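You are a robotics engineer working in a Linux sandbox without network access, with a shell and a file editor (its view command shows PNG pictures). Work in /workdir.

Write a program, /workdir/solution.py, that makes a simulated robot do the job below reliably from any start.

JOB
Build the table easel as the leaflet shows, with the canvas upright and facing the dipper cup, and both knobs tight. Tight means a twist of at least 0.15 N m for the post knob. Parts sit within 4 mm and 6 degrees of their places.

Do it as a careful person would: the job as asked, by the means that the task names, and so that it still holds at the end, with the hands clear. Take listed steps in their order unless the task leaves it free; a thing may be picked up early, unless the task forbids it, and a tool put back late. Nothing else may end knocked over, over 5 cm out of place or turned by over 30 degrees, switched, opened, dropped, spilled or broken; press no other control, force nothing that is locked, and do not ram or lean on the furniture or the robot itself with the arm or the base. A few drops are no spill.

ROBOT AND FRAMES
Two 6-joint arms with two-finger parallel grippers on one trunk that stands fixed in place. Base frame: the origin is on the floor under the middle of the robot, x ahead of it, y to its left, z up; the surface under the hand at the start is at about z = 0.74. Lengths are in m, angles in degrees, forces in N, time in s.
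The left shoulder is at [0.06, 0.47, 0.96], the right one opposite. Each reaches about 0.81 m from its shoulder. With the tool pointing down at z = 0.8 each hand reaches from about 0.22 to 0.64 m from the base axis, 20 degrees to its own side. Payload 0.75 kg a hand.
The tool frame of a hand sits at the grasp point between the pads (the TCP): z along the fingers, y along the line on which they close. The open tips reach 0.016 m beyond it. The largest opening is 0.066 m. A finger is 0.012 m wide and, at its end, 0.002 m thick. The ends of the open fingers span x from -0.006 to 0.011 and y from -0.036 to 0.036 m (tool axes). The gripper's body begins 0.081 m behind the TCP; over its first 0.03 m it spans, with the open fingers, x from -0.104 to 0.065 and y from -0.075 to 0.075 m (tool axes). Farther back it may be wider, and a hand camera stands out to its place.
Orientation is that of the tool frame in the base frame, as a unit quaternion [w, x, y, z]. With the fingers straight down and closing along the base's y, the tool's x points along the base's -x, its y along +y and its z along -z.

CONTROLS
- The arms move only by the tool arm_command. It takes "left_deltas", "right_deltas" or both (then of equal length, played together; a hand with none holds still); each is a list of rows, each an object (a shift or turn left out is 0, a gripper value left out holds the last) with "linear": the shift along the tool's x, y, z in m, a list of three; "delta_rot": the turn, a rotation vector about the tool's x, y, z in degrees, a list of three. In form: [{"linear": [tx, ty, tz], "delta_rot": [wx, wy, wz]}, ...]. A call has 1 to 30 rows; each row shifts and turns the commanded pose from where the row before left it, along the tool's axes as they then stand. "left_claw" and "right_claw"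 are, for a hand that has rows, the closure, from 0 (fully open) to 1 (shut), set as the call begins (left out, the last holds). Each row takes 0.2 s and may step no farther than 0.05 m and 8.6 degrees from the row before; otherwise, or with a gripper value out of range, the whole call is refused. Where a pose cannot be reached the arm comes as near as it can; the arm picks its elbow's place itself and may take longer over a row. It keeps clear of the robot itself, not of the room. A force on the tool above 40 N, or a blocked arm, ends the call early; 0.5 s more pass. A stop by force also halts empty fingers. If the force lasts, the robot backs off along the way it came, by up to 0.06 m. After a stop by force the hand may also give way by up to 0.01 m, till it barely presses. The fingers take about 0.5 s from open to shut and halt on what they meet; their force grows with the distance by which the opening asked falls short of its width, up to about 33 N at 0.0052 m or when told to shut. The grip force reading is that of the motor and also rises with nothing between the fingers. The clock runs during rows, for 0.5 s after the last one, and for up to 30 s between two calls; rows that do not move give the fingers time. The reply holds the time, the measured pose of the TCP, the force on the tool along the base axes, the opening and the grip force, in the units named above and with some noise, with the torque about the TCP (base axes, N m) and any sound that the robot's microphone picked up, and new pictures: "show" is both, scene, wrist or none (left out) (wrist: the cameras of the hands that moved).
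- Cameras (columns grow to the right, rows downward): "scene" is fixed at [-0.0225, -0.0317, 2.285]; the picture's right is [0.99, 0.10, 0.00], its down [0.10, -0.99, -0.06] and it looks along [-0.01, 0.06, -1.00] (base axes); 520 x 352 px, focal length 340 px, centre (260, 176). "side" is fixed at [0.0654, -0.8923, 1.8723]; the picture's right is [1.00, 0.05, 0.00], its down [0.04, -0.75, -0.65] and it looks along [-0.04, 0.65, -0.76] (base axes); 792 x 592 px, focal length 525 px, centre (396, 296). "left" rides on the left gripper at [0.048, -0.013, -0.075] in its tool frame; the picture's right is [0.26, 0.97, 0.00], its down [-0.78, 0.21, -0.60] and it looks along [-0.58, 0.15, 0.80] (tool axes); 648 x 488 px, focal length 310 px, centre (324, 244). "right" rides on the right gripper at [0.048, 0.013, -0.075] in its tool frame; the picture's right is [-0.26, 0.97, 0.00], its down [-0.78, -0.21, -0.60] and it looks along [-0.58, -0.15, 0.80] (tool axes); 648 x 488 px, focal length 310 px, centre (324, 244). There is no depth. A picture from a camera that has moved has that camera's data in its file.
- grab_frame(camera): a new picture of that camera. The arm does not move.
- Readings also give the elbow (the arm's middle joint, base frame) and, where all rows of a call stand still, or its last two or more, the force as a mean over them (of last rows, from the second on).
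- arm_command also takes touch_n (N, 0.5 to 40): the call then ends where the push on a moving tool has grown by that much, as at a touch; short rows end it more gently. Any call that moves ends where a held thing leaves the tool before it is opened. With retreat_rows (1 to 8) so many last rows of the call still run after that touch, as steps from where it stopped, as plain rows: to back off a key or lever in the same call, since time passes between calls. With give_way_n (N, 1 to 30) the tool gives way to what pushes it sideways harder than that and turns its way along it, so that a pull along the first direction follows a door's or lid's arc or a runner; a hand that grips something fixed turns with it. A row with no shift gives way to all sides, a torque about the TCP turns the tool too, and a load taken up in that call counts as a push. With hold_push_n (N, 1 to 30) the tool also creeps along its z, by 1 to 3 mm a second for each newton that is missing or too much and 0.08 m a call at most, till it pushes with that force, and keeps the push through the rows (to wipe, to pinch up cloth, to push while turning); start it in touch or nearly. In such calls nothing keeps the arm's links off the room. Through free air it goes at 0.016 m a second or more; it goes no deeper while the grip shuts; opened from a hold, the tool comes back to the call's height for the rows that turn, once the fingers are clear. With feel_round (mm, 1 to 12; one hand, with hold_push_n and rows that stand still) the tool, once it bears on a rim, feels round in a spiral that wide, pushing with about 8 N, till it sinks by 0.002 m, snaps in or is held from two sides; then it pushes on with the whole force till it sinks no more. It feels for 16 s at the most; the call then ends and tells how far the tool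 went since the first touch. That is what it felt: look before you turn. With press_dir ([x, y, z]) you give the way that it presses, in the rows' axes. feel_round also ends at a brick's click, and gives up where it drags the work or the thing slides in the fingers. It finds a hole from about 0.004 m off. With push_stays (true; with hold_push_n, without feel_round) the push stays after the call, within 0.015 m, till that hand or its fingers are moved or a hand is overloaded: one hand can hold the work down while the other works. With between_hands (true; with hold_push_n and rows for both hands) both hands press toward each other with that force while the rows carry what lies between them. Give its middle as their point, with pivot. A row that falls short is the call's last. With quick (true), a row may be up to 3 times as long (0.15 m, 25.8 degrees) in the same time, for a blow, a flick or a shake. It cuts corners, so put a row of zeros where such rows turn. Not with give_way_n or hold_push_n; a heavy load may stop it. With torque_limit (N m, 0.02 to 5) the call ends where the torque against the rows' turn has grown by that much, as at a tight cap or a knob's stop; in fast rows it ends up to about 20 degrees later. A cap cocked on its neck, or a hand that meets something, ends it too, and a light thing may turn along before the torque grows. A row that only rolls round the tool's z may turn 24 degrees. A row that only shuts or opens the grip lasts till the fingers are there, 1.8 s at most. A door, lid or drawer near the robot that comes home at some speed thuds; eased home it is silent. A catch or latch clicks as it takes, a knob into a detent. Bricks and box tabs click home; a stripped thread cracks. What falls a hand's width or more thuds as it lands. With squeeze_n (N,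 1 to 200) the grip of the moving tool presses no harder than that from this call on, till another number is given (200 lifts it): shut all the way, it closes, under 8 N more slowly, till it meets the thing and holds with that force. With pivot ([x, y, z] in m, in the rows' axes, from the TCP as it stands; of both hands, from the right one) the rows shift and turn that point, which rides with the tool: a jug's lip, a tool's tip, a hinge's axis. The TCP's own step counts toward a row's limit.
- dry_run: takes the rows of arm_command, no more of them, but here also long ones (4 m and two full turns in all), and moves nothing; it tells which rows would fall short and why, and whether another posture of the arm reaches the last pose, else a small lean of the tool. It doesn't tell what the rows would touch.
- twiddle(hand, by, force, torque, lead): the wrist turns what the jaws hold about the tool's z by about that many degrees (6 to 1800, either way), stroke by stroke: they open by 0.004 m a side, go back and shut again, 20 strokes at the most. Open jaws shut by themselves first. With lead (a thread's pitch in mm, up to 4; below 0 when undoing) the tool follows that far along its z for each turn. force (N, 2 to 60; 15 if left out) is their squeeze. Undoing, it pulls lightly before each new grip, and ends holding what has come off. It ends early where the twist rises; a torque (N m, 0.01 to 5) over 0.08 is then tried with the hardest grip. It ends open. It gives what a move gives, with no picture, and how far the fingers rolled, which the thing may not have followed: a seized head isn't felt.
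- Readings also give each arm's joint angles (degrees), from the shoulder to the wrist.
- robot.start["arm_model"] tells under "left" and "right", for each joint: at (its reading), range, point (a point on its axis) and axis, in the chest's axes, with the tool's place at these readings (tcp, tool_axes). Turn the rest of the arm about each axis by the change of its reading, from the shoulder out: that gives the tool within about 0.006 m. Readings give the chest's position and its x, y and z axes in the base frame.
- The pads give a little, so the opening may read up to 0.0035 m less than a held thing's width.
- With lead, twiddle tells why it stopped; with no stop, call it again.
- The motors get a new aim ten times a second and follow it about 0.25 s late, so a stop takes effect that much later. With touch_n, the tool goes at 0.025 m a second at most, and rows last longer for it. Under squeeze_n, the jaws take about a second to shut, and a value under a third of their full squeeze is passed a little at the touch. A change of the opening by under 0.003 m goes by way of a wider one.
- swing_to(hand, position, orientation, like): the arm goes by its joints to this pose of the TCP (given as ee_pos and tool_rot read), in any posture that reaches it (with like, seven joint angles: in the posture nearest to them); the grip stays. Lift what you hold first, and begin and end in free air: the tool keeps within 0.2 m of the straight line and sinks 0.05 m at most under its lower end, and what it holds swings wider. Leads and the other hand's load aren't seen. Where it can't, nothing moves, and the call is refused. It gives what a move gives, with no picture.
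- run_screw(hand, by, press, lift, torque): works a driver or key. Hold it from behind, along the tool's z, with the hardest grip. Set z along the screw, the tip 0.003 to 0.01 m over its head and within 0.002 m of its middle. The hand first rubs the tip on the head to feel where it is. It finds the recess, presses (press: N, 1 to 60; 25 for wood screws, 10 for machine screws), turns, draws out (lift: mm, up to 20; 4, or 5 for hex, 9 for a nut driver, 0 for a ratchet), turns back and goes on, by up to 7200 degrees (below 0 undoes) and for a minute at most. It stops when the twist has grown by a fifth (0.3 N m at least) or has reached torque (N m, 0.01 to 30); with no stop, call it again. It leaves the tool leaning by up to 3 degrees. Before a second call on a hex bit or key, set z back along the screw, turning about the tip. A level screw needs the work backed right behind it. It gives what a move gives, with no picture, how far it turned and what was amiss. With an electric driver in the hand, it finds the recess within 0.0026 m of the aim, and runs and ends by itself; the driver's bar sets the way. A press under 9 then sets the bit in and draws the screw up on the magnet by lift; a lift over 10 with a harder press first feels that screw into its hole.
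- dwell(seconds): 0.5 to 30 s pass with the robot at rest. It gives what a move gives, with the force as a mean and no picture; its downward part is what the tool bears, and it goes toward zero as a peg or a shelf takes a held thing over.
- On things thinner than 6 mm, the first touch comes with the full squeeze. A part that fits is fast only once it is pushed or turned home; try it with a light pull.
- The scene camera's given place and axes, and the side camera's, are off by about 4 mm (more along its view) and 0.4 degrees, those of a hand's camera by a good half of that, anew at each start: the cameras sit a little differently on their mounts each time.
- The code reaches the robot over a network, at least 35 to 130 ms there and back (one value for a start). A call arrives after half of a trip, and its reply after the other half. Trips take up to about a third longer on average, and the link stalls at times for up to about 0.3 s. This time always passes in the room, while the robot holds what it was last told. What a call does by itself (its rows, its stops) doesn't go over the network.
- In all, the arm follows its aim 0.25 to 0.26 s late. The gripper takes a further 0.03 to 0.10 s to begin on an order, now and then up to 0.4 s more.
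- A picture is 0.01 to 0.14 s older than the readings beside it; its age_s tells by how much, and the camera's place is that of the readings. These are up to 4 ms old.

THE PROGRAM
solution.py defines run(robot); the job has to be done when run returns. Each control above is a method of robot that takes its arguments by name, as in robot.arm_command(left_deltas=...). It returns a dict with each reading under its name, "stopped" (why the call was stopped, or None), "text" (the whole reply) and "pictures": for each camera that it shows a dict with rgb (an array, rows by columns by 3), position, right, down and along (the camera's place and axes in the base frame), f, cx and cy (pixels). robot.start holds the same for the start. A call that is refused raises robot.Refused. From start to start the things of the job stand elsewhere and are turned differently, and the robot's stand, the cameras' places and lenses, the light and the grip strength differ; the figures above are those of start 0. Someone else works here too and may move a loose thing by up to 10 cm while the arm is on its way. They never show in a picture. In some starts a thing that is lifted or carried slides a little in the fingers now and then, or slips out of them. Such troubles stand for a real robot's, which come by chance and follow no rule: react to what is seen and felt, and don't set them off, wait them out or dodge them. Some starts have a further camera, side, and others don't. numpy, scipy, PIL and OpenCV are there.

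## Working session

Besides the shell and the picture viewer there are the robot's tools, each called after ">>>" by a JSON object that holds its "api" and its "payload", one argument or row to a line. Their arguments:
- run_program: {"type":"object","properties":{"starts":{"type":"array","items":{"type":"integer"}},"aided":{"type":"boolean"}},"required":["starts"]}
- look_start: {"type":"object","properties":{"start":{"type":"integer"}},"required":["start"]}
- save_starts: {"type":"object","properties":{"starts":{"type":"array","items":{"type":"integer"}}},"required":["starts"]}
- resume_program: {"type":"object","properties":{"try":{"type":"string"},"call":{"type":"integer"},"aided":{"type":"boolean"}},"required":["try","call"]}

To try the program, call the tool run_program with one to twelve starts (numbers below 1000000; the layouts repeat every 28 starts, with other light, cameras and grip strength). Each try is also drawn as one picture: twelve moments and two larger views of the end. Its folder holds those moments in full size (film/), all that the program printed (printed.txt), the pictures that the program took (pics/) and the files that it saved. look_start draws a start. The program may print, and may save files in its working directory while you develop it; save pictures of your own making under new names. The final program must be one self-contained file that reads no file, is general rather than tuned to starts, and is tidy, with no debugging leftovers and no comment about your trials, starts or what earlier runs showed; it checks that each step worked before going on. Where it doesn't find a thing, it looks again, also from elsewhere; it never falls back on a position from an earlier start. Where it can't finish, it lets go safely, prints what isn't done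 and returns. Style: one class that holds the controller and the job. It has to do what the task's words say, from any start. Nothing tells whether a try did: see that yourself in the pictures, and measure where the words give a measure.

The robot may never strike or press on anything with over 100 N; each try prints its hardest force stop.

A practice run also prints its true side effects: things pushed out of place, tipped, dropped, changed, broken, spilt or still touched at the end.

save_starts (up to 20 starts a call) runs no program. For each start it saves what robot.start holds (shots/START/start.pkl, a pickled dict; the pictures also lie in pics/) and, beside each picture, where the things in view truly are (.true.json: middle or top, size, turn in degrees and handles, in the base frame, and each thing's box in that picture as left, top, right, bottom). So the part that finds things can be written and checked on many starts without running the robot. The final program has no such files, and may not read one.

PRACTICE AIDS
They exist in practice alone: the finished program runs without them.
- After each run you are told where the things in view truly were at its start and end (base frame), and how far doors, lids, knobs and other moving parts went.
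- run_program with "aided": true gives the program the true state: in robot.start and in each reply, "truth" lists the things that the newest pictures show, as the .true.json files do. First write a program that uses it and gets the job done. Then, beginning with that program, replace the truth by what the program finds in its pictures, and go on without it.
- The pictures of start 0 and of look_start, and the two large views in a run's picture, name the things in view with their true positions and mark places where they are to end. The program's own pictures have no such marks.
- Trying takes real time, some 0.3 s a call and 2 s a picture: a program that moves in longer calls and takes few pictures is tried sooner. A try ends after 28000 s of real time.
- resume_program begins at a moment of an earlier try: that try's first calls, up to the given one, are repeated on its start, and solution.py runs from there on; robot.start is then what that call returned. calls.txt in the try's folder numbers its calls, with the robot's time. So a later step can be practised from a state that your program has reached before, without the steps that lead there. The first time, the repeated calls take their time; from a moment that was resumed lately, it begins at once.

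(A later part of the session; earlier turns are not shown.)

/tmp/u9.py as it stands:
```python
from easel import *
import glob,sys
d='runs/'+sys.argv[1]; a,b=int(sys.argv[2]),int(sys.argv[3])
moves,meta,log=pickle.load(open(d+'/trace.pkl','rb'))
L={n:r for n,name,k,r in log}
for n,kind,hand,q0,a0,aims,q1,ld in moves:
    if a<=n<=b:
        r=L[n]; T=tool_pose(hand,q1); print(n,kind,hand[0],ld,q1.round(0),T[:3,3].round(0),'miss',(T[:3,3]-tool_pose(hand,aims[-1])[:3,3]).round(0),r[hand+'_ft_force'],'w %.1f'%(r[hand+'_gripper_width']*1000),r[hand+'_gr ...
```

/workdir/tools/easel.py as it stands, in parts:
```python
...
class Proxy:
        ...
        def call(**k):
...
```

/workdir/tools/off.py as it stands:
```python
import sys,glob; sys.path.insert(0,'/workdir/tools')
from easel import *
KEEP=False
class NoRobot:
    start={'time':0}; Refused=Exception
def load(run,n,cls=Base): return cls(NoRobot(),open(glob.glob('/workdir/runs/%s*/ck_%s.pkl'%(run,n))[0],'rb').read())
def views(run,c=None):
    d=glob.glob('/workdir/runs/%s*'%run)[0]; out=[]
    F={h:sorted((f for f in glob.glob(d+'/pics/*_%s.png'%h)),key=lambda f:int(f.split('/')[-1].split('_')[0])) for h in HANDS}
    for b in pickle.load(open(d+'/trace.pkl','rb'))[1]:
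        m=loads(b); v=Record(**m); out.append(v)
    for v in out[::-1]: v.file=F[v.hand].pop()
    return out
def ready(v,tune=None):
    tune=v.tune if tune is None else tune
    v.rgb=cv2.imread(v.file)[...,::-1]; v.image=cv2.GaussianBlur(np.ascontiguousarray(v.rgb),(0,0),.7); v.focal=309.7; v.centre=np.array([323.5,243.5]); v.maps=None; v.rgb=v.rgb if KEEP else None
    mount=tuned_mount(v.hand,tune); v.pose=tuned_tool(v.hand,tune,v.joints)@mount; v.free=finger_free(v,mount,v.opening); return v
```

```bash
cd /workdir && ./py /tmp/u9.py 042_start202 521 532 | cut -c1-200; cat > tools/pv.py <<'EOF'
"""pv.py run:call[:hand] ... -> view/a.png (raw pictures, 2 per row)"""
from off import *
ims=[]
for a in sys.argv[1:]:
    run,n=a.split(':')[:2]; V=[v for v in views(run) if v.n==int(n)]
    ims+=[cv2.imread(v.file) for v in V]
if len(ims)%2: ims.append(0*ims[0])
cv2.imwrite('/workdir/view/a.png',np.vstack([np.hstack(ims[i:i+2]) for i in range(0,len(ims),2)]))
EOF
./py tools/pv.py 042_start202:522 042_start202:542 042_start179:465 042_start179:$(./py -c "
from off import *
print([v.n for v in views('042_start179')][-2])"); sync; ls -la view/a.png
```

```text
521 swing r None [10. 58. 32.  9. 95. 65.] [ 614. -338.  873.] miss [-3. -1. -8.] [-9.3, -1.3, -0.8] w 39.9 0.0 t 940.9 []
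523 steer r None [10. 59. 30.  9. 96. 66.] [ 616. -338.  872.] miss [-4.  1. -9.] [-10.3, -2.4, -1.2] w 39.9 0.1 t 943.0 []
524 steer r None [10. 60. 35.  9. 90. 65.] [ 616. -339.  832.] miss [-1.  1. -5.] [1.2, 0.3, 2.2] w 39.9 0.0 t 945.1 []
525 steer r None [10. 60. 38.  9. 88. 65.] [ 615. -340.  824.] miss [-2. -3. -7.] [2.9, 0.3, 1.7] w 39.9 0.2 t 947.9 []
526 steer r None [10. 60. 37.  9. 88. 65.] [ 614. -339.  824.] miss [-4. -3. -9.] [-9.4, -2.5, 0.6] w 39.9 0.0 t 950.9 []
527 steer r None [10. 59. 38.  9. 87. 65.] [ 616. -338.  829.] miss [-3. -3. -6.] [-3.2, 0.1, 1.6] w 39.9 0.1 t 953.7 []
528 steer r None [10. 60. 37.  9. 89. 65.] [ 612. -339.  823.] miss [-5. -3. -7.] [-8.0, -2.8, 0.1] w 39.9 0.0 t 956.6 []
529 steer r None [10. 60. 38.  9. 88. 65.] [ 614. -338.  822.] miss [-3. -2. -8.] [5.8, 0.5, 3.8] w 14.7 28.8 t 958.4 []
531 steer r None [10. 59. 29. 10. 97. 67.] [ 618. -337.  879.] miss [ -4.  -1. -19.] [3.7, 1.5, 1.1] w 40.1 0.1 t 963.7 []
532 swing r None [ 9. 35. 40. 16. 98. 71.] [ 577. -328. 1054.] miss [  4.   1. -19.] [5.6, 0.6, 0.6] w 40.1 0.1 t 965.4 []
-rw-r--r-- 1 agent agent 1529345 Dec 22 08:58 view/a.png
```

View /workdir/view/a.png

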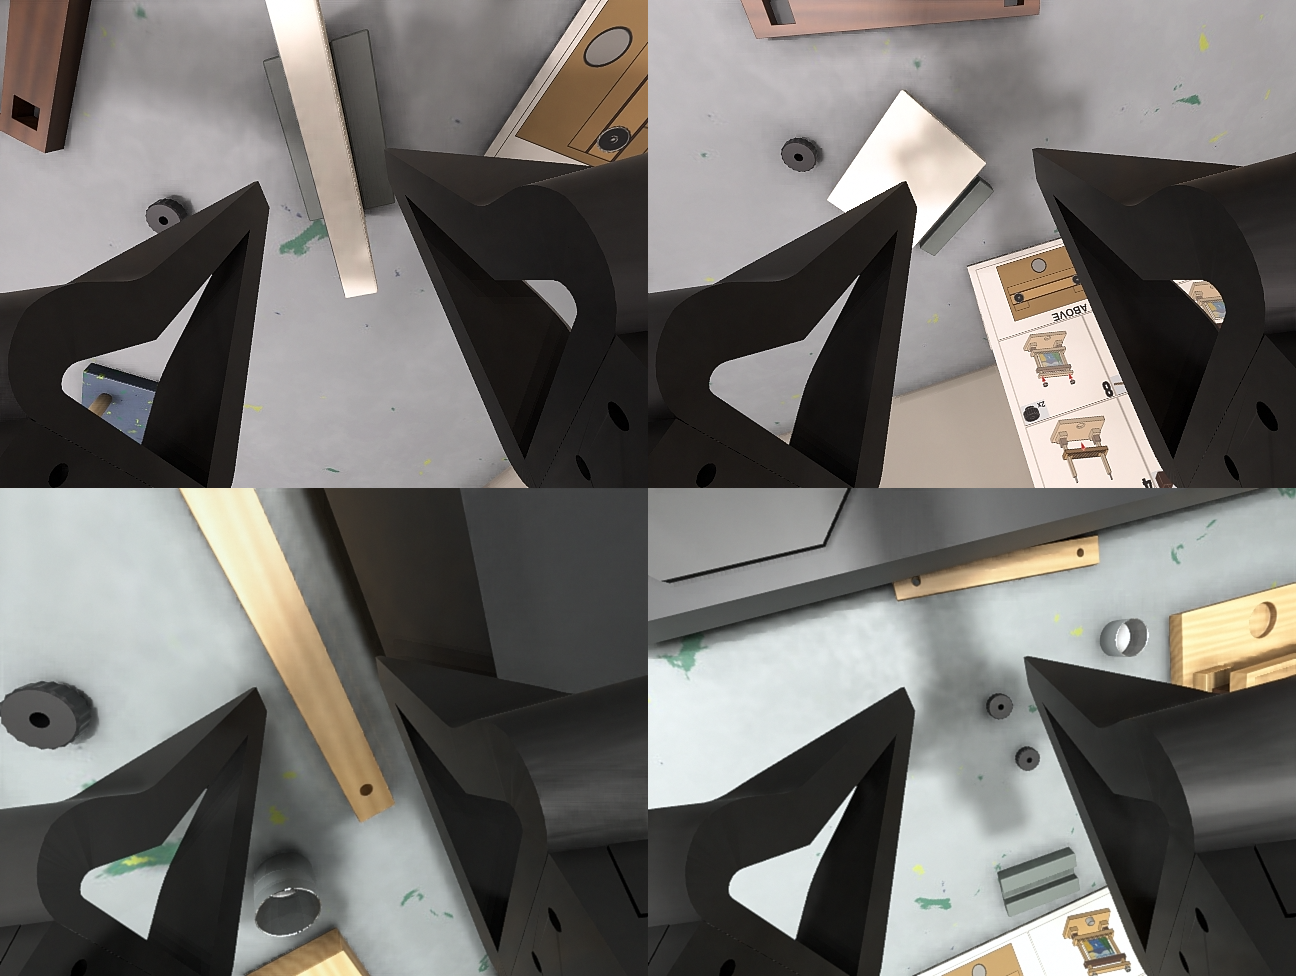

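```bash
cd /workdir; ls; wc -l src/*.py; cat src/a_geometry.py src/b_arm.py src/c_models.py
```

```text
exp
lg
mk.py
mkx.sh
pics
py
runs
shots
solution.py
src
st
start0
tools
va
view
vm
vm2
   111 src/a_geometry.py
   111 src/b_arm.py
   201 src/c_models.py
   194 src/d_vision.py
   119 src/d_xsearch.py
   503 src/e_control.py
   184 src/f_afind.py
   247 src/f_plan.py
   330 src/g_handle.py
    88 src/i_job.py
     3 src/z_main.py
  2091 total
"""Builds the table easel with two arms, guided by the two hand cameras.

Lengths are in millimetres and angles in degrees; a pose is a 4 x 4 matrix.
"""
import contextlib
import functools
import itertools
import operator
from types import SimpleNamespace as Record

import cv2
import numpy as np
from scipy.linalg import block_diag
from scipy.optimize import least_squares
from scipy.spatial.distance import cdist
from scipy.spatial.transform import Rotation

TABLE = 740.0
X, Y, Z = 0, 1, 2
first, second = operator.itemgetter(0), operator.itemgetter(1)


# ---------------------------------------------------------------- poses

def turn(axis, degrees):
    """Rotations about a coordinate axis, one for each angle given."""
    angle = np.radians(np.asarray(degrees, float))
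    i, j = (axis + 1) % 3, (axis + 2) % 3
    pose = np.zeros(angle.shape + (4, 4))
    pose[..., axis, axis] = pose[..., 3, 3] = 1
    pose[..., i, i] = pose[..., j, j] = np.cos(angle)
    pose[..., j, i] = np.sin(angle)
    pose[..., i, j] = -np.sin(angle)
    return pose


def shift(x, y, z):
    offset = np.stack(np.broadcast_arrays(x, y, z), -1)
    pose = np.tile(np.eye(4), offset.shape[:-1] + (1, 1))
    pose[..., :3, 3] = offset
    return pose


def twist(motion):
    """The pose for a shift followed by a rotation vector."""
    motion = np.array(motion, float)
    pose = shift(motion[..., 0], motion[..., 1], motion[..., 2])
    rotations = Rotation.from_rotvec(motion[..., 3:].reshape(-1, 3), degrees=True)
    pose[..., :3, :3] = rotations.as_matrix().reshape(pose.shape[:-2] + (3, 3))
    return pose


def untwist(pose):
    rotations = Rotation.from_matrix(pose[..., :3, :3].reshape(-1, 3, 3))
    vectors = rotations.as_rotvec(degrees=True).reshape(pose.shape[:-2] + (3,))
    return np.concatenate([pose[..., :3, 3], vectors], -1)


def inv(pose):
    return np.linalg.inv(pose)


def apply(pose, points):
    return points @ np.swapaxes(pose[..., :3, :3], -1, -2) + pose[..., None, :3, 3]


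def norm(vectors):
    return np.sqrt(np.einsum("...i,...i", vectors, vectors))


def unit(vectors):
    return vectors / (norm(vectors)[..., None] + 1e-9)


def wrap(degrees):
    return (degrees + 180) % 360 - 180


def heading(pose):
    return np.degrees(np.arctan2(pose[..., 1, 0], pose[..., 0, 0]))


def on_table(x, y, yaw):
    return shift(x, y, TABLE) @ turn(Z, yaw)


def grid(*axes):
    """All combinations of the given values, one in each row."""
    return np.array(list(itertools.product(*map(np.atleast_1d, axes))), float)


def span(limit, step):
    return np.arange(-(limit // step), limit // step + 1) * step


def batches(count, size):
    return [slice(i, i + size) for i in range(0, count, size)]


def sample(items, count):
    """At most so many of the items, evenly spread."""
    items = list(items)
    return items[::len(items) // count + 1]


def beyond_boxes(columns, boxes):
    """By axis, box and point: how far points, given as columns, lie outside the boxes."""
    low, high = boxes.T[0::2, :, None], boxes.T[1::2, :, None]
    return np.maximum(low - columns[:, None], columns[:, None] - high)


# ---------------------------------------------------------------- the arms

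HANDS = ("left", "right")
SIDE = {"left": -1, "right": 1}
SHOULDER = {"left": (60, 470, 960), "right": (60, -470, 960)}
CAMERA = {"left": twist([47.6, -12.6, -74.8, -31.16, -23.97, 72.48]),
          "right": twist([47.6, 12.6, -74.8, -25.67, -33.37, 100.87])}
LOWEST = np.array([-60, -95, 24, -168, -100, -168])
HIGHEST = np.array([150, 69, 160, 168, 121, 168])
PARKED = np.array([10.0, -30, 95, 0, 100, 0])
TRAVEL = np.array([7, 7, 6, 3, 3, 1.5])  # how far a degree of each joint moves hand or load
FULL_OPENING = 66.0
PAD = (3.0, 0.0, 6.0)
STAND_ZONES = np.array([(-400, 180, -800, 800, 0, 845), (-400, 185, 350, 590, 0, 865),
                        (-400, 185, -590, -350, 0, 865), (-400, 145, 385, 555, 0, 1010),
                        (-400, 145, -555, -385, 0, 1010), (-400, 20, -80, 80, 0, 2000)])

# One finger, y counted outward from its pad: two convex pieces as its camera sees it.
FINGER_OUTLINE = (
    np.array([(-2, 0, 16), (8, 0, 16), (8, 2, 16), (-14, 2, -60), (18, 24, -32), (-10, 60, -60)]),
    np.array([(4, 2, -30), (24, 27, -40), (28, 26, -49), (0, 3, -60), (0, 60, -60)]))
# Balls (x, y, z, radius) that fill a finger, and the rest of the right hand.
FINGER_BALLS = np.array([
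    (0, 2, 14, 2), (6, 2, 14, 2), (0, 3, 7, 4), (7, 3, 7, 4), (-1, 5, -3, 6), (8, 5, -3, 6),
    (-1, 8, -15, 8), (10, 8, -15, 8), (-2, 13, -30, 12), (14, 13, -30, 12),
    (-8, 16, -48, 15), (17, 16, -44, 15)], float)
HAND_BALLS = np.vstack([
    grid((-8, 8), span(60, 15), -81, 17),
    grid((50, 60), 13, (-77, -88), 9), [(32, 13, -85, 7)],
    [(x, y, z, 11) for x, z in ((-99, -113), (-103, -120), (-85, -120), (-74, -129), (-55, -126))
     for y in (-11, 0, 11)],
    [(-14, 0, -112, 30), (-5, 0, -145, 32), (0, 0, -175, 36), (0, 0, -205, 42)]])


def links(hand, joints):
    """Poses of the upper arm, the forearm and the tool."""
    side, q = SIDE[hand], np.moveaxis(np.asarray(joints, float), -1, 0)
    upper = shift(*SHOULDER[hand]) @ turn(Z, side * q[0]) @ turn(Y, q[1])
    fore = upper @ shift(60, 0, 300) @ turn(Y, q[2] - 90)
    wrist = fore @ shift(300, 0, 0) @ turn(X, side * q[3]) @ turn(Y, q[4]) @ turn(X, side * q[5])
    return upper, fore, wrist @ shift(200, 0, 0) @ turn(Y, 90)


def tool_pose(hand, joints):
    return links(hand, joints)[2]


def joint_angles(hand, tool, bend):
    """Joints for tool poses, with the wrist bent up (-1) or down (+1); NaN out of reach."""
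    side, upper, fore = SIDE[hand], np.hypot(60, 300), 300.0
    wrist = tool[..., :3, 3] - 200 * tool[..., :3, 2] - SHOULDER[hand]
    cosine = (norm(wrist) ** 2 - upper ** 2 - fore ** 2) / (2 * upper * fore)
    elbow = np.arccos(np.where(abs(cosine) <= 1, cosine, np.nan))
    crank = np.arctan2(60, 300)
    swivel = np.degrees(np.arctan2(wrist[..., 1], wrist[..., 0]))
    q2 = np.degrees(np.arctan2(norm(wrist[..., :2]), wrist[..., 2]) - crank
                    - np.arctan2(fore * np.sin(elbow), upper + fore * np.cos(elbow)))
    q3 = np.degrees(elbow + crank)
    m = turn(Y, 90 - q2 - q3) @ turn(Z, -swivel) @ tool @ turn(Y, -90)
    q4 = np.degrees(np.arctan2(bend * m[..., 1, 0], -bend * m[..., 2, 0]))
    q5 = np.degrees(np.arccos(np.clip(m[..., 0, 0], -1, 1))) * bend
    q6 = np.degrees(np.arctan2(bend * m[..., 0, 1], bend * m[..., 0, 2]))
    return np.stack([side * swivel, q2, q3, side * q4, q5, side * q6], -1)


def slack(joints):
    """Degrees left to the nearest joint limit or to a straight wrist; below 0 if unusable."""
    room = np.minimum(joints - LOWEST, HIGHEST - joints).min(-1)
    return np.nan_to_num(np.minimum(room, abs(joints[..., 4]) - 14), nan=-1.0)


def lag(hand, joints, way):
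    """How far the soft joints come to rest from their aim after turning the given way."""
    upper, fore, tool = links(hand, joints)
    shoulder, elbow, wrist = upper[:3, 3], fore[:3, 3], tool[:3, 3] - 200 * tool[:3, 2]
    roll = SIDE[hand] * np.array([fore[:3, 0], tool[:3, 2]])
    pitch = (fore @ turn(X, SIDE[hand] * joints[3]))[:3, 1]
    axes = np.array([(0, 0, 1), upper[:3, 1], upper[:3, 1], roll[0], pitch, roll[1]])
    pivots = np.array([shoulder, shoulder, elbow, wrist, wrist, wrist])
    weights = ((2, 7.8, 0.3 * shoulder + 0.7 * elbow), (3, 7.4, 0.45 * elbow + 0.55 * wrist),
               (6, 6.4, wrist + tool[:3, :3] @ (-12, 0, 75)))
    load = np.zeros(6)
    for bearers, newtons, centre in weights:
        torques = np.cross(centre - pivots, (0, 0, -newtons / 1000))
        load[:bearers] += (torques * axes).sum(1)[:bearers]
    sag = (0, .15, .15, 0, -.1, 0) + load * (0, .148, .087, 1.1, .9, 2)
    friction = (.14, .2, .05, .24, .24, .2) + abs(load) * (0, .094, .148, .2, 0, 0)
    return sag - way * friction


def hand_balls(hand, opening):
    finger = FINGER_BALLS + (0, opening / 2, 0, 0)
    return np.vstack([finger, finger * (1, -1, 1, 1), HAND_BALLS * (1, SIDE[hand], 1, 1)])


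def moved_balls(pose, balls):
    centres = apply(pose, balls[:, :3])
    return np.concatenate([centres, np.broadcast_to(balls[:, 3:], centres.shape[:-1] + (1,))], -1)


def stand_gap(hand, joints, opening):
    """How far the hand stays out of the zones that the robot keeps clear round its own stand."""
    side = opening / 2
    corners = np.vstack([grid((-6, 11), (-side - 3, side + 3), 16, 0),
                         grid((-20, 26), (-side - 25, side + 25), -45, 0),
                         grid((-20, 20), span(75, 75), -81, 0), hand_balls(hand, opening)[-21:]])
    points = apply(tool_pose(hand, joints), corners[:, :3])
    beyond = beyond_boxes(points.reshape(-1, 3).T, STAND_ZONES).max(0).min(0)
    return (beyond.reshape(points.shape[:-1]) - corners[:, 3]).min(-1)


# ---------------------------------------------------------------- shapes of the things
# A box is (x0, x1, y0, y1, z0, z1). An edge is (start, end, facing, bulge): it shows only from the
# side that it faces, and with a bulge it is the outline of a cylinder round the line given.

def edge(start, end, facing=(0, 0, 0), bulge=0):
    return [(start, end, facing, bulge)]


def rim(box, z):
    corners = [(box[0], box[2], z), (box[1], box[2], z), (box[1], box[3], z), (box[0], box[3], z)]
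    return sum((edge(corners[i - 1], corners[i]) for i in range(4)), [])


def uprights(box):
    return sum((edge((x, y, box[4]), (x, y, box[5])) for x in box[:2] for y in box[2:4]), [])


def wireframe(box):
    return rim(box, box[4]) + rim(box, box[5]) + uprights(box)


def ring(x, y, z, radius, facing=0):
    """A level circle; facing 1 or -1 keeps only its near or its far half."""
    angles = np.linspace(0, 2 * np.pi, 21)
    rays = np.c_[np.cos(angles), np.sin(angles), 0 * angles]
    points = (x, y, z) + radius * 1.004 * rays
    return sum((edge(points[i], points[i + 1], facing * (rays[i] + rays[i + 1]))
                for i in range(20)), [])


def flanks(radius, z0, z1):
    return sum((edge((0, 0, z0), (0, 0, z1), bulge=side * radius) for side in (-1, 1)), [])


def block(half_x, half_y, z0, z1, x=0, y=0):
    return (x - half_x, x + half_x, y - half_y, y + half_y, z0, z1)


def carve(box, pockets):
    """The boxes that are left of a box with the pockets cut out."""
    pieces = [list(box)]
    for pocket in pockets:
        rest = []
        for piece in pieces:
            if any(pocket[i] >= piece[i + 1] or pocket[i + 1] <= piece[i] for i in (0, 2, 4)):
                rest.append(piece)
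                continue
            for i in range(6):
                if (pocket[i] - piece[i]) * (-1) ** i > 0:
                    rest.append(piece[:i ^ 1] + [pocket[i]] + piece[(i ^ 1) + 1:])
                    piece[i] = pocket[i]
        pieces = rest
    return pieces


def shape(edges, bounds, solids=None, spacing=3.0, rounding=0.0, **traits):
    """A model: points along its edges with the outer faces that they lie on, boxes that bound it
    and boxes that block the view."""
    rows = []
    for start, end, facing, bulge in edges:
        line = np.subtract(end, start)
        count = max(1, int(norm(line) / spacing))
        weight = min(1.0, (6 / count) ** 0.8)
        rows += [[*(start + line * (i + 1) / (count + 1)), *unit(line), *facing, bulge, weight]
                 for i in range(count)]
    rows, bounds = np.array(rows), np.array(bounds, float)
    balls = []
    for low, high in zip(bounds[:, 0::2], bounds[:, 1::2]):
        radius = min(high - low) / 2
        cells = [np.linspace(a + radius, b - radius, int(np.ceil((b - a) / radius / 1.6 - 0.3)))
                 for a, b in zip(low, high)]
        balls.append(grid(*cells, radius))
    low, high = bounds[:, 0::2].min(0), bounds[:, 1::2].max(0)
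    faces = 1.0 * np.isclose(rows[:, :3], high) - np.isclose(rows[:, :3], low)
    return Record(points=rows[:, :3], along=rows[:, 3:6], facing=rows[:, 6:9], bulge=rows[:, 9],
                  faces=faces, rounding=rounding * (norm(faces) > 1.1),
                  weight=rows[:, 10], bounds=bounds, balls=np.vstack(balls),
                  solids=bounds if solids is None else np.array(solids, float),
                  middle=(low + high) / 2, size=high - low, **traits)


def carved(body, pockets, **traits):
    edges = wireframe(body)
    for pocket in pockets:
        edges += wireframe(pocket)
    open_ended = [pocket[:4] + (pocket[4] or -1, pocket[5] + 1) for pocket in pockets]
    return shape(edges, [body], carve(body, open_ended), **traits)


POSTS_AT = (-80, 80)
POST_LINE = 22.0
PLATE, BLOCK_TOP = 20.3, 37.7
WOOD_LENGTH, POST_LENGTH = 186.0, 210.0
RECESS_AT = -44.0


def foot_shape():
    boxes = [block(109.9, 74.9, 5, PLATE)]
    boxes += [block(17.7, 29.6, PLATE, BLOCK_TOP, x, POST_LINE) for x in POSTS_AT]
    edges = sum(map(wireframe, boxes), []) + ring(0, RECESS_AT, PLATE, 20.3)
    for x in POSTS_AT:
        edges += rim(block(7.3, 7.3, 0, 0, x, POST_LINE), BLOCK_TOP)
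    return shape(edges, boxes, spacing=4.0, period=360)


def post_shape():
    wood, stud = block(7, 7, 0, WOOD_LENGTH), block(3, 3, WOOD_LENGTH, POST_LENGTH)
    shaft, ends = block(7, 7, 2, WOOD_LENGTH - 3.3), block(5.6, 5.6, 0, WOOD_LENGTH)
    edges = wireframe(shaft) + rim(ends, 0) + rim(ends, WOOD_LENGTH)
    return shape(edges + flanks(2.85, WOOD_LENGTH, POST_LENGTH - 3), [wood, stud], [shaft, ends],
                 spacing=2.0, period=90)


def rail_shape():
    body = block(100, 12, 0, 12)
    return shape(wireframe(body) + ring(-80, 0, 12, 3.6) + ring(80, 0, 12, 3.6), [body], period=180)


def round_shape(bore, *drums):
    """Cylinders (radius, z0, z1), the widest first and with a bore in its top."""
    radius, _, height = drums[0]
    edges = ring(0, 0, height, radius) + ring(0, 0, height, bore)
    cores = []
    for r, z0, z1 in drums:
        edges += ring(0, 0, z0, r, 1) + flanks(r, z0, z1)
        cores += [block(r * a, r * b, z0, z1) for a, b in ((.95, .26), (.7, .7), (.26, .95))]
    bounds = [block(radius * a, radius * b, 0, height) for a, b in ((1, .4), (.75, .75), (.4, 1))]
    return shape(edges, bounds, cores, period=15)


def leaflet_shape():
    """A sheet that leans back on its stand, filled out with steps."""
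    corners = [(-210, -96, 1), (210, -96, 1), (210, 57, 265), (-210, 57, 265)]
    edges = sum((edge(corners[i - 1], corners[i]) for i in range(4)), [])
    steps = np.array([(-210, 210, -97 + 19 * i, 97, 0, 33.3 * (i + 1)) for i in range(8)])
    return shape(edges, steps, steps + (2, -2, 22, -36, 0, -2), spacing=8.0, period=360)


def holes(y, height):
    return [block(7.5, 7.5, 0, height, x, y) for x in POSTS_AT]


SHAPES = {
    "foot": foot_shape(),
    "post": post_shape(),
    "collar": carved(block(13, 13, 0, 26), [block(7.7, 7.7, 0, 26)], spacing=2.0, rounding=1.0,
                     period=90),
    "ledge": carved(block(100, 24, 0, 16), holes(10, 16) + [
        block(61, 9, 11.5, 16, y=10), block(90, 6, 12, 16, y=-12)], period=360),
    "canvas": carved(block(60, 8, 0, 90), [], period=360),
    "clamp": carved(block(100, 14, 0, 16), holes(0, 16) + [block(61, 9, 0, 4)], period=180),
    "rail": rail_shape(),
    "knob": round_shape(3.45, (12.75, 4.7, 16), (8, 0, 4.7)),
    "cup": round_shape(18.2, (19, 0, 28)),
    "leaflet": leaflet_shape(),
    "holder": carved(block(60, 40, 0, 26), [block(8, 8, 6, 26, x) for x in (-35, 35)], period=180),
    "rest": carved(block(50, 30, 0, 16), [], period=180),
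}


def obstacle(*boxes):
    boxes = np.array(boxes, float)
    low, high = boxes[:, 0::2].min(0), boxes[:, 1::2].max(0)
    model = Record(bounds=boxes, solids=boxes[:0], middle=(low + high) / 2, size=high - low)
    return Record(kind="obstacle", shape=model, pose=np.eye(4), seat=None)


TABLE_TOP = obstacle((-400, 1500, -1500, 1500, 0, TABLE))
PLATFORM = obstacle((-400, 168, -800, 800, 0, 830))
UNSEEN = obstacle((170, 1000, -900, 900, 0, 960), (570, 1000, -900, 900, 0, 1010))


def gaps(balls, things):
    """For each set of balls, the least distance to the things, up to 40."""
    columns = np.ascontiguousarray(balls.reshape(-1, 4).T)
    centres, radii = columns[:3], columns[3]
    least = np.full(len(radii), 40.0)
    for thing in things:
        axes, model = thing.pose[:3, :3], thing.shape
        middle, reach = axes @ model.middle + thing.pose[:3, 3], abs(axes) @ model.size / 2 + 40
        near = np.arange(len(radii))
        for axis in (Z, Y, X):
            near = near[abs(centres[axis, near] - middle[axis]) - radii[near] < reach[axis]]
        if len(near):
            local = axes.T @ (centres[:, near] - thing.pose[:3, 3:])
            squares = (np.maximum(beyond_boxes(local, model.bounds), 0) ** 2).sum(0).min(0)
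            least[near] = np.minimum(least[near], np.sqrt(squares) - radii[near])
    return least.reshape(balls.shape[:-1]).min(-1)


def gaps_between(balls, others):
    """For each set of balls, the least distance to the other balls."""
    apart = (cdist(others[:, :3], balls[..., :3].reshape(-1, 3)) - others[:, 3:]).min(0)
    return (apart.reshape(balls.shape[:-1]) - balls[..., 3]).min(-1)


def gap_to(thing, others, poses=None):
    """The least distance from a thing, at its own pose or at each of these, to the others."""
    return gaps(moved_balls(thing.pose if poses is None else poses, thing.shape.balls), others)
```

```bash
cd /workdir; cat src/d_vision.py src/d_xsearch.py
```

```text
# ---------------------------------------------------------------- seeing

def firmness(*play):
    """How firmly a camera or a thing is held, from its play along and about its own axes."""
    return np.diag(1 / np.array(play))


STEADY = firmness(.25, .25, .25, .07, .07, .07)
ADRIFT = firmness(2, 2, 2, .4, .4, .4)
UNKNOWN = firmness(30, 30, 30, 8, 8, 8)
ASKEW = firmness(4, 4, 4, 2, 2, 2)
ON_TABLE = firmness(8, 8, .7, .2, .2, 8)
ON_SITE = firmness(3, 3, 1.5, .4, .4, 1.5)
MOUNTED = firmness(.4, .4, .5, .4, .4, 1.5)
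BETWEEN_PADS = firmness(2, .7, 2, .6, 2, .6)
GRAZING = 0.12


def project(view, points):
    """Pixels of points given in the camera's frame."""
    return points[..., :2] / np.maximum(points[..., 2:], 5) * view.focal + view.centre


def finger_free(view, mount, opening):
    """The pixels that the hand's own fingers leave free."""
    covered = np.zeros(view.image.shape[:2], np.uint8)
    for piece, side in itertools.product(FINGER_OUTLINE, (-1, 1)):
        pixels = project(view, apply(inv(mount), (piece + (0, opening / 2, 0)) * (1, side, 1)))
        cv2.fillConvexPoly(covered, cv2.convexHull(pixels.round().astype(np.int32)), 1)
    return cv2.dilate(covered, np.ones((13, 13), np.uint8)) == 0


def blocked(points, eye, things, balls):
    """Which points are hidden from the eye by the things or by the balls."""
    rays = points - eye

    def meeting(centres, radii):
        ahead = (centres - eye) @ unit(rays).T
        depth = np.clip(ahead, 0, norm(rays))
        return (norm(centres - eye) ** 2 - radii ** 2)[:, None] < depth * (2 * ahead - depth)

    balls = np.reshape(balls, (-1, 4))
    hidden = meeting(balls[:, :3], balls[:, 3] + 2).any(0)
    middles = np.array([thing.pose[:3] @ (*thing.shape.middle, 1) for thing in things])
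    reaches = norm(np.array([thing.shape.size for thing in things])) / 2
    for thing, near in zip(things, meeting(middles, reaches)):
        if near.any():
            axes, boxes = thing.pose[:3, :3].T, thing.shape.solids
            start, way = axes @ (eye - thing.pose[:3, 3]), (axes @ rays[near].T)[:, None] + 1e-9
            a, b = ((corner - start).T[..., None] / way
                    for corner in (boxes[:, 0::2] + 0.03, boxes[:, 1::2] - 0.03))
            enter, leave = np.minimum(a, b).max(0), np.maximum(a, b).min(0)
            hidden[near] |= ((leave > np.maximum(enter, 0)) & (enter < 1)).any(0)
    return hidden


def outline(view, thing, scene):
    """The thing's edge points that the view should show, with their pixels and normals there.
    Of a face that is seen at a grazing angle, only the silhouette counts."""
    model, relative = thing.shape, inv(view.pose) @ thing.pose
    sight = unit(inv(relative)[:3, 3] - model.points)
    aside, aspect = unit(np.cross(model.along, sight)), model.faces * sight
    silhouette = (aspect < 0).any(1)
    sharp = model.points + model.bulge[:, None] * aside
    sideways = aside * (aside * model.faces).sum(1)[:, None]
    outward = np.where(silhouette[:, None], sideways, model.faces)
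    points = sharp + model.rounding[:, None] * (unit(outward) - model.faces)
    seen = apply(relative, points)
    pixels = project(view, seen)
    height, width = view.free.shape
    shown = ((seen[:, 2] > 20) & (pixels > 4).all(1) & (pixels < (width - 5, height - 5)).all(1)
             & ((model.facing * sight).sum(1) >= 0)
             & (silhouette | ~((aspect > 0) & (aspect < GRAZING)).any(1)))
    shown[shown] = view.free[tuple(pixels[shown].round().astype(int).T[::-1])]
    screens = [thing] + [other for other in scene if other is not thing]
    shown[shown] = ~blocked(apply(thing.pose, sharp[shown]), view.pose[:3, 3], screens, view.balls)
    ahead = project(view, apply(relative, points + model.along)) - pixels
    shown &= norm(ahead) > 0.1
    return Record(points=points[shown], along=model.along[shown], pixels=pixels[shown],
                  weight=(model.weight * np.minimum(norm(ahead), 1))[shown],
                  normals=unit(ahead[shown, ::-1] * (-1, 1)))


def seek_edges(view, pixels, normals, reach):
    """Offsets along the normals to the best edge within reach, and the edges' contrast."""
    steps = np.arange(-reach - 1, reach + 1.01, 0.5)
    colours = 0
    for aside in (-1.5, 0, 1.5):
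        spots = (pixels + aside * normals[:, ::-1] * (1, -1))[:, None]
        spots = (spots + steps[:, None] * normals[:, None]).astype(np.float32)
        colours = colours + 1.0 * cv2.remap(view.image, spots, None, cv2.INTER_LINEAR,
                                            borderMode=cv2.BORDER_REPLICATE)
    slope = norm(colours[:, 2:] - colours[:, :-2]) / 1.73 / (colours.mean((1, 2))[:, None] + 75)
    before, here, after, steps = slope[:, :-2], slope[:, 1:-1], slope[:, 2:], steps[2:-2]
    merit = ((here >= before) & (here > after)) * np.minimum(here, 0.15 + 0.1 * here)
    best = np.arange(len(pixels)), (merit * np.exp(-0.8 * (steps / reach) ** 2)).argmax(1)
    curve = np.minimum(before[best] - 2 * here[best] + after[best], -1e-6)
    return steps[best[1]] + 0.25 * np.clip((before[best] - after[best]) / curve, -1, 1), merit[best]


def edge_maps(image, free, spread):
    """Edge strength in per cent, for each of twelve directions of the edge's normal."""
    light = np.log(image.astype(np.float32) + 25)
    gx, gy = (cv2.Sobel(light, cv2.CV_32F, *order) / 8 for order in ((1, 0), (0, 1)))
    xx, xy, yy = (np.einsum("ijk,ijk->ij", a, b) for a, b in ((gx, gx), (gx, gy), (gy, gy)))
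    strength = np.minimum(1000 * np.sqrt(xx + yy), 100) * free
    direction, brush = np.arctan2(2 * xy, xx - yy), np.ones((spread, spread), np.uint8)
    shares = (np.clip(4 * np.cos(direction - k * np.pi / 6) - 2.6, 0, 1) for k in range(12))
    maps = (cv2.dilate((strength * share).astype(np.uint8), brush) for share in shares)
    return np.array([cv2.GaussianBlur(layer, (0, 0), 1) for layer in maps])


def direction_bin(along):
    return np.round(np.arctan2(along[..., 0], -along[..., 1]) * 12 / np.pi).astype(int) % 12


def hunt(views, things, frame, motions, scene):
    """Of these small motions in the given frame, the one that lays the things best on the
    pictures' edges."""
    moves = frame @ twist(motions) @ inv(frame)
    merit = -0.05 * norm(motions)
    for view, thing in itertools.product(views, things):
        seen = outline(view, thing, scene)
        if view.maps is None:
            view.maps = edge_maps(view.image, view.free, 3)
        stride = len(seen.points) // 150 + 1
        points, along, weight = seen.points[::stride], seen.along[::stride], seen.weight[::stride]
        for some in batches(len(moves), 500):
            relative = inv(view.pose) @ moves[some] @ thing.pose
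            pixels = project(view, apply(relative, points))
            ways = direction_bin(project(view, apply(relative, points + along)) - pixels)
            at = np.clip(pixels.round().astype(int), 0, np.array(view.free.shape[::-1]) - 1)
            merit[some] += view.maps[ways, at[..., 1], at[..., 0]] @ weight * stride / 100
    return moves[merit.argmax()]


def carried_over(pose):
    """The matrix that turns a small motion of a frame into that of another frame at this pose."""
    back = pose[:3, :3].T
    lever = np.radians(back @ np.cross(pose[:3, 3], np.eye(3)))
    return np.block([[back, lever], [0 * back, back]])


def fit(views, loose, scene, reaches=(5, 4, 3, 2, 2), view_holds=None):
    """Lays the things' edges on the pictures. `loose` pairs each thing with how firmly it is held:
    to its seat if the foot comes first, else to its present pose.
    Sets each thing's `support`, the share of its edges that were found, and
    `doubt`, the covariance of its pose."""
    items = [thing for thing, _ in loose] + list(views)
    firm = block_diag(*(hold for _, hold in loose), *(view_holds or [STEADY] * len(views)))
    seated = [i for i, (thing, _) in enumerate(loose)
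              if thing.seat is not None and items[0].kind == "foot"]
    expected = np.array([item.pose for item in items])
    for reach in reaches:
        marks = []
        for i, j in itertools.product(range(len(loose)), range(len(loose), len(items))):
            seen = outline(items[j], items[i], scene)
            if len(seen.points):
                offsets, contrast = seek_edges(items[j], seen.pixels, seen.normals, reach)
                seen.pixels += offsets[:, None] * seen.normals
                seen.clear = np.clip(contrast / 0.07, 0, 1) ** 2
                marks.append((i, j, seen))
        for _ in range(3):
            ties = np.eye(len(firm))
            for i in seated:
                expected[i] = items[0].pose @ items[i].seat
                ties[6 * i:6 * i + 6, :6] = -carried_over(items[i].seat)
            strain = untwist(inv(expected) @ np.array([item.pose for item in items])).ravel()
            ties = firm @ ties
            normal, pull = ties.T @ ties, -ties.T @ firm @ strain
            for i, j, seen in marks:
                view, relative = items[j], inv(items[j].pose) @ items[i].pose
                points = apply(relative, seen.points)
                seen.error = ((seen.pixels - project(view, points)) * seen.normals).sum(1)
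                slant = (seen.normals * points[:, :2]).sum(1) / points[:, 2]
                push = np.c_[seen.normals, -slant] * view.focal / points[:, 2:]
                local = push @ relative[:3, :3]
                rates = np.c_[local, np.radians(np.cross(seen.points, local)),
                              -push, -np.radians(np.cross(points, push))]
                weight = seen.weight * seen.clear / (1 + (seen.error / (0.3 * reach)) ** 2)
                at = np.r_[6 * i:6 * i + 6, 6 * j:6 * j + 6]
                normal[np.ix_(at, at)] += rates.T @ (rates * weight[:, None])
                pull[at] += rates.T @ (weight * seen.error)
            for item, step in zip(items, np.linalg.solve(normal, pull).reshape(-1, 6)):
                item.pose = item.pose @ twist(step)
    doubt = inv(normal)
    for i, (thing, _) in enumerate(loose):
        own = [seen for k, _, seen in marks if k == i]
        thing.shown = sum(seen.weight.sum() for seen in own)
        found = sum(seen.weight @ (seen.clear * (abs(seen.error) < 1.2)) for seen in own)
        thing.support = found / (thing.shown + 2)
        thing.doubt = doubt[6 * i:6 * i + 6, 6 * i:6 * i + 6]


# ---------------------------------------------------------------- searching the table

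CELL = 2.0
CELLS = np.dstack(np.meshgrid(np.arange(150, 830, CELL), span(700, CELL), indexing="ij"))
UPRIGHT = 12


def edge_mosaic(views, level):
    """How well the views agree on an edge at each cell of a level plane: a map for each of twelve
    level directions and one for upright edges."""
    spots = np.dstack([CELLS, np.full(CELLS.shape[:2], TABLE + level)]).astype(np.float32)
    total = np.zeros((13,) + spots.shape[:2], np.float32)
    count = np.full(spots.shape[:2], 0.15, np.float32)
    for view in views:
        pixels = project(view, apply(inv(view.pose).astype(np.float32), spots)).astype(np.float32)
        free = cv2.erode(cv2.remap(view.free.astype(np.uint8), pixels, None, cv2.INTER_NEAREST),
                         np.ones((3, 3), np.uint8))
        rays = spots - view.pose[:3, 3].astype(np.float32)
        weight = free * np.clip((650 - norm(rays)) / 250, 0, 1)
        x, y, width, height = cv2.boundingRect((weight > 0).astype(np.uint8))
        if width and height:
            part = np.s_[..., y:y + height, x:x + width]
            rays = rays[part[1:]]
            plan = cv2.remap(view.image, pixels[part[1:]], None, cv2.INTER_LINEAR)
            maps = edge_maps(plan, 1, 2).astype(np.int8)
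            maps -= np.roll(maps, 6, axis=0) // 2
            radial = np.take_along_axis(maps, direction_bin(rays[None, ..., 1::-1]), 0)
            for layer, added in zip(total[part], [*maps, *radial]):
                layer += added * weight[part]
            count[part] += weight[part]
    return np.array([np.round(layer / count).astype(np.int8) for layer in total])


def mosaics(views):
    return functools.cache(functools.partial(edge_mosaic, views))


def table_front(mosaic):
    """Where the table begins: at the last of the edges that run right across before the robot."""
    across = np.median(mosaic(0)[6, :80, 150:-150], axis=1)
    return CELLS[np.flatnonzero(across > 45).max(initial=0), 0, X]


def template(model, lying):
    """Points of a model that show from above when it lies this way, with directions and weights."""
    thing = Record(shape=model, pose=lying)
    points, along = apply(lying, model.points), model.along @ lying[:3, :3].T
    shown = np.mean([~blocked(points, np.array([x, y, 900]), [thing], [])
                     for x, y in grid((-250, 250), (-250, 250))], axis=0)
    level = (abs(along[:, 2]) < 0.3) & (shown > 0.6) & ~model.facing.any(1) & (model.bulge == 0)
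    upright = (abs(along[:, 2]) > 0.99) & (points[:, 2] > 40) & (model.bulge == 0)
    weight = np.sqrt(model.weight) * (level + 0.5 * upright)
    picks = np.searchsorted(np.cumsum(weight), np.linspace(0, weight.sum(), 82)[1:-1])
    return points[picks], along[picks]


def likely_poses(mosaic, model, lying, count):
    """The poses at which a model that lies this way fits the table's edge mosaics best."""
    points, along = template(model, lying)
    reach = norm(points[:, :2]).max()
    period = model.period if is_level(lying) else 360
    yaws = np.arange(0, period, min(15, np.degrees(4 / reach)))
    border = int(reach / CELL) + 1
    rows, columns = CELLS.shape[:2]
    levels = [6 * round(z / 6) if z < 40 else 24 * round(z / 24) for z in points[:, 2]]
    best, best_yaw = np.zeros((2, rows, columns), np.float32)
    for yaw in yaws:
        offsets = border - np.round(apply(turn(Z, yaw), points) / CELL).astype(int)
        ways = direction_bin(apply(turn(Z, yaw), along)[:, 1::-1])
        ways[abs(along[:, 2]) > 0.9] = UPRIGHT
        merit = np.zeros((rows + 2 * border, columns + 2 * border), np.int16)
        for z, way, (i, j, _) in zip(levels, ways, offsets):
            merit[i:i + rows, j:j + columns] += mosaic(z)[way]
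        merit = merit[border:-border, border:-border] / np.float32(100 * len(points))
        best_yaw[merit > best] = yaw
        best = np.maximum(best, merit)
    apart = 9 + 2 * int(reach / 25)
    peaks = np.argwhere((best == cv2.dilate(best, np.ones((apart, apart), np.uint8))) & (best > 0))
    peaks = peaks[np.argsort(-best[tuple(peaks.T)])[:count]]
    return [(best[i, j], on_table(*CELLS[i, j], best_yaw[i, j]) @ lying) for i, j in peaks]


def is_level(pose):
    return pose[Z, Z] > 0.999


def roll_of(pose):
    """The quarter turns about its x axis by which a thing lies rolled over, in degrees."""
    return 90 * np.round(np.degrees(np.arctan2(pose[Z, Y], pose[Z, Z])) / 90)


def lying_poses(model, rolls, pitches=0, heights=0):
    """Poses of a model over a level spot: rolled over, propped up at one end or raised."""
    roll, pitch, height = grid(rolls, pitches, heights).T
    poses = turn(Y, pitch) @ turn(X, roll) @ shift(*-model.middle)
    return shift(0, 0, height - apply(poses, model.points)[..., Z].min(-1)) @ poses


def support_at(pose):
    """How firmly its support holds a thing at this pose."""
    return ON_TABLE if is_level(pose) else ASKEW


def best_views(views, thing, scene, count=6):
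    return sorted(views, key=lambda view: -outline(view, thing, scene).weight.sum())[:count]


def colour_of(views, thing, points, scene):
    """The colour at these points of a thing, relative to the middling colour of each picture."""
    points, colours = apply(thing.pose, points), []
    for view in views:
        pixels = project(view, apply(inv(view.pose), points)).round().astype(int)
        shown = ((pixels >= 0) & (pixels < view.free.shape[::-1])).all(1)
        shown &= ~blocked(points, view.pose[:3, 3], scene + [thing], view.balls)
        at, middling = tuple(pixels[shown].T[::-1]), np.median(view.image[view.free][::17], axis=0)
        colours.append(view.image[at][view.free[at]] / middling)
    return np.vstack(colours)
```

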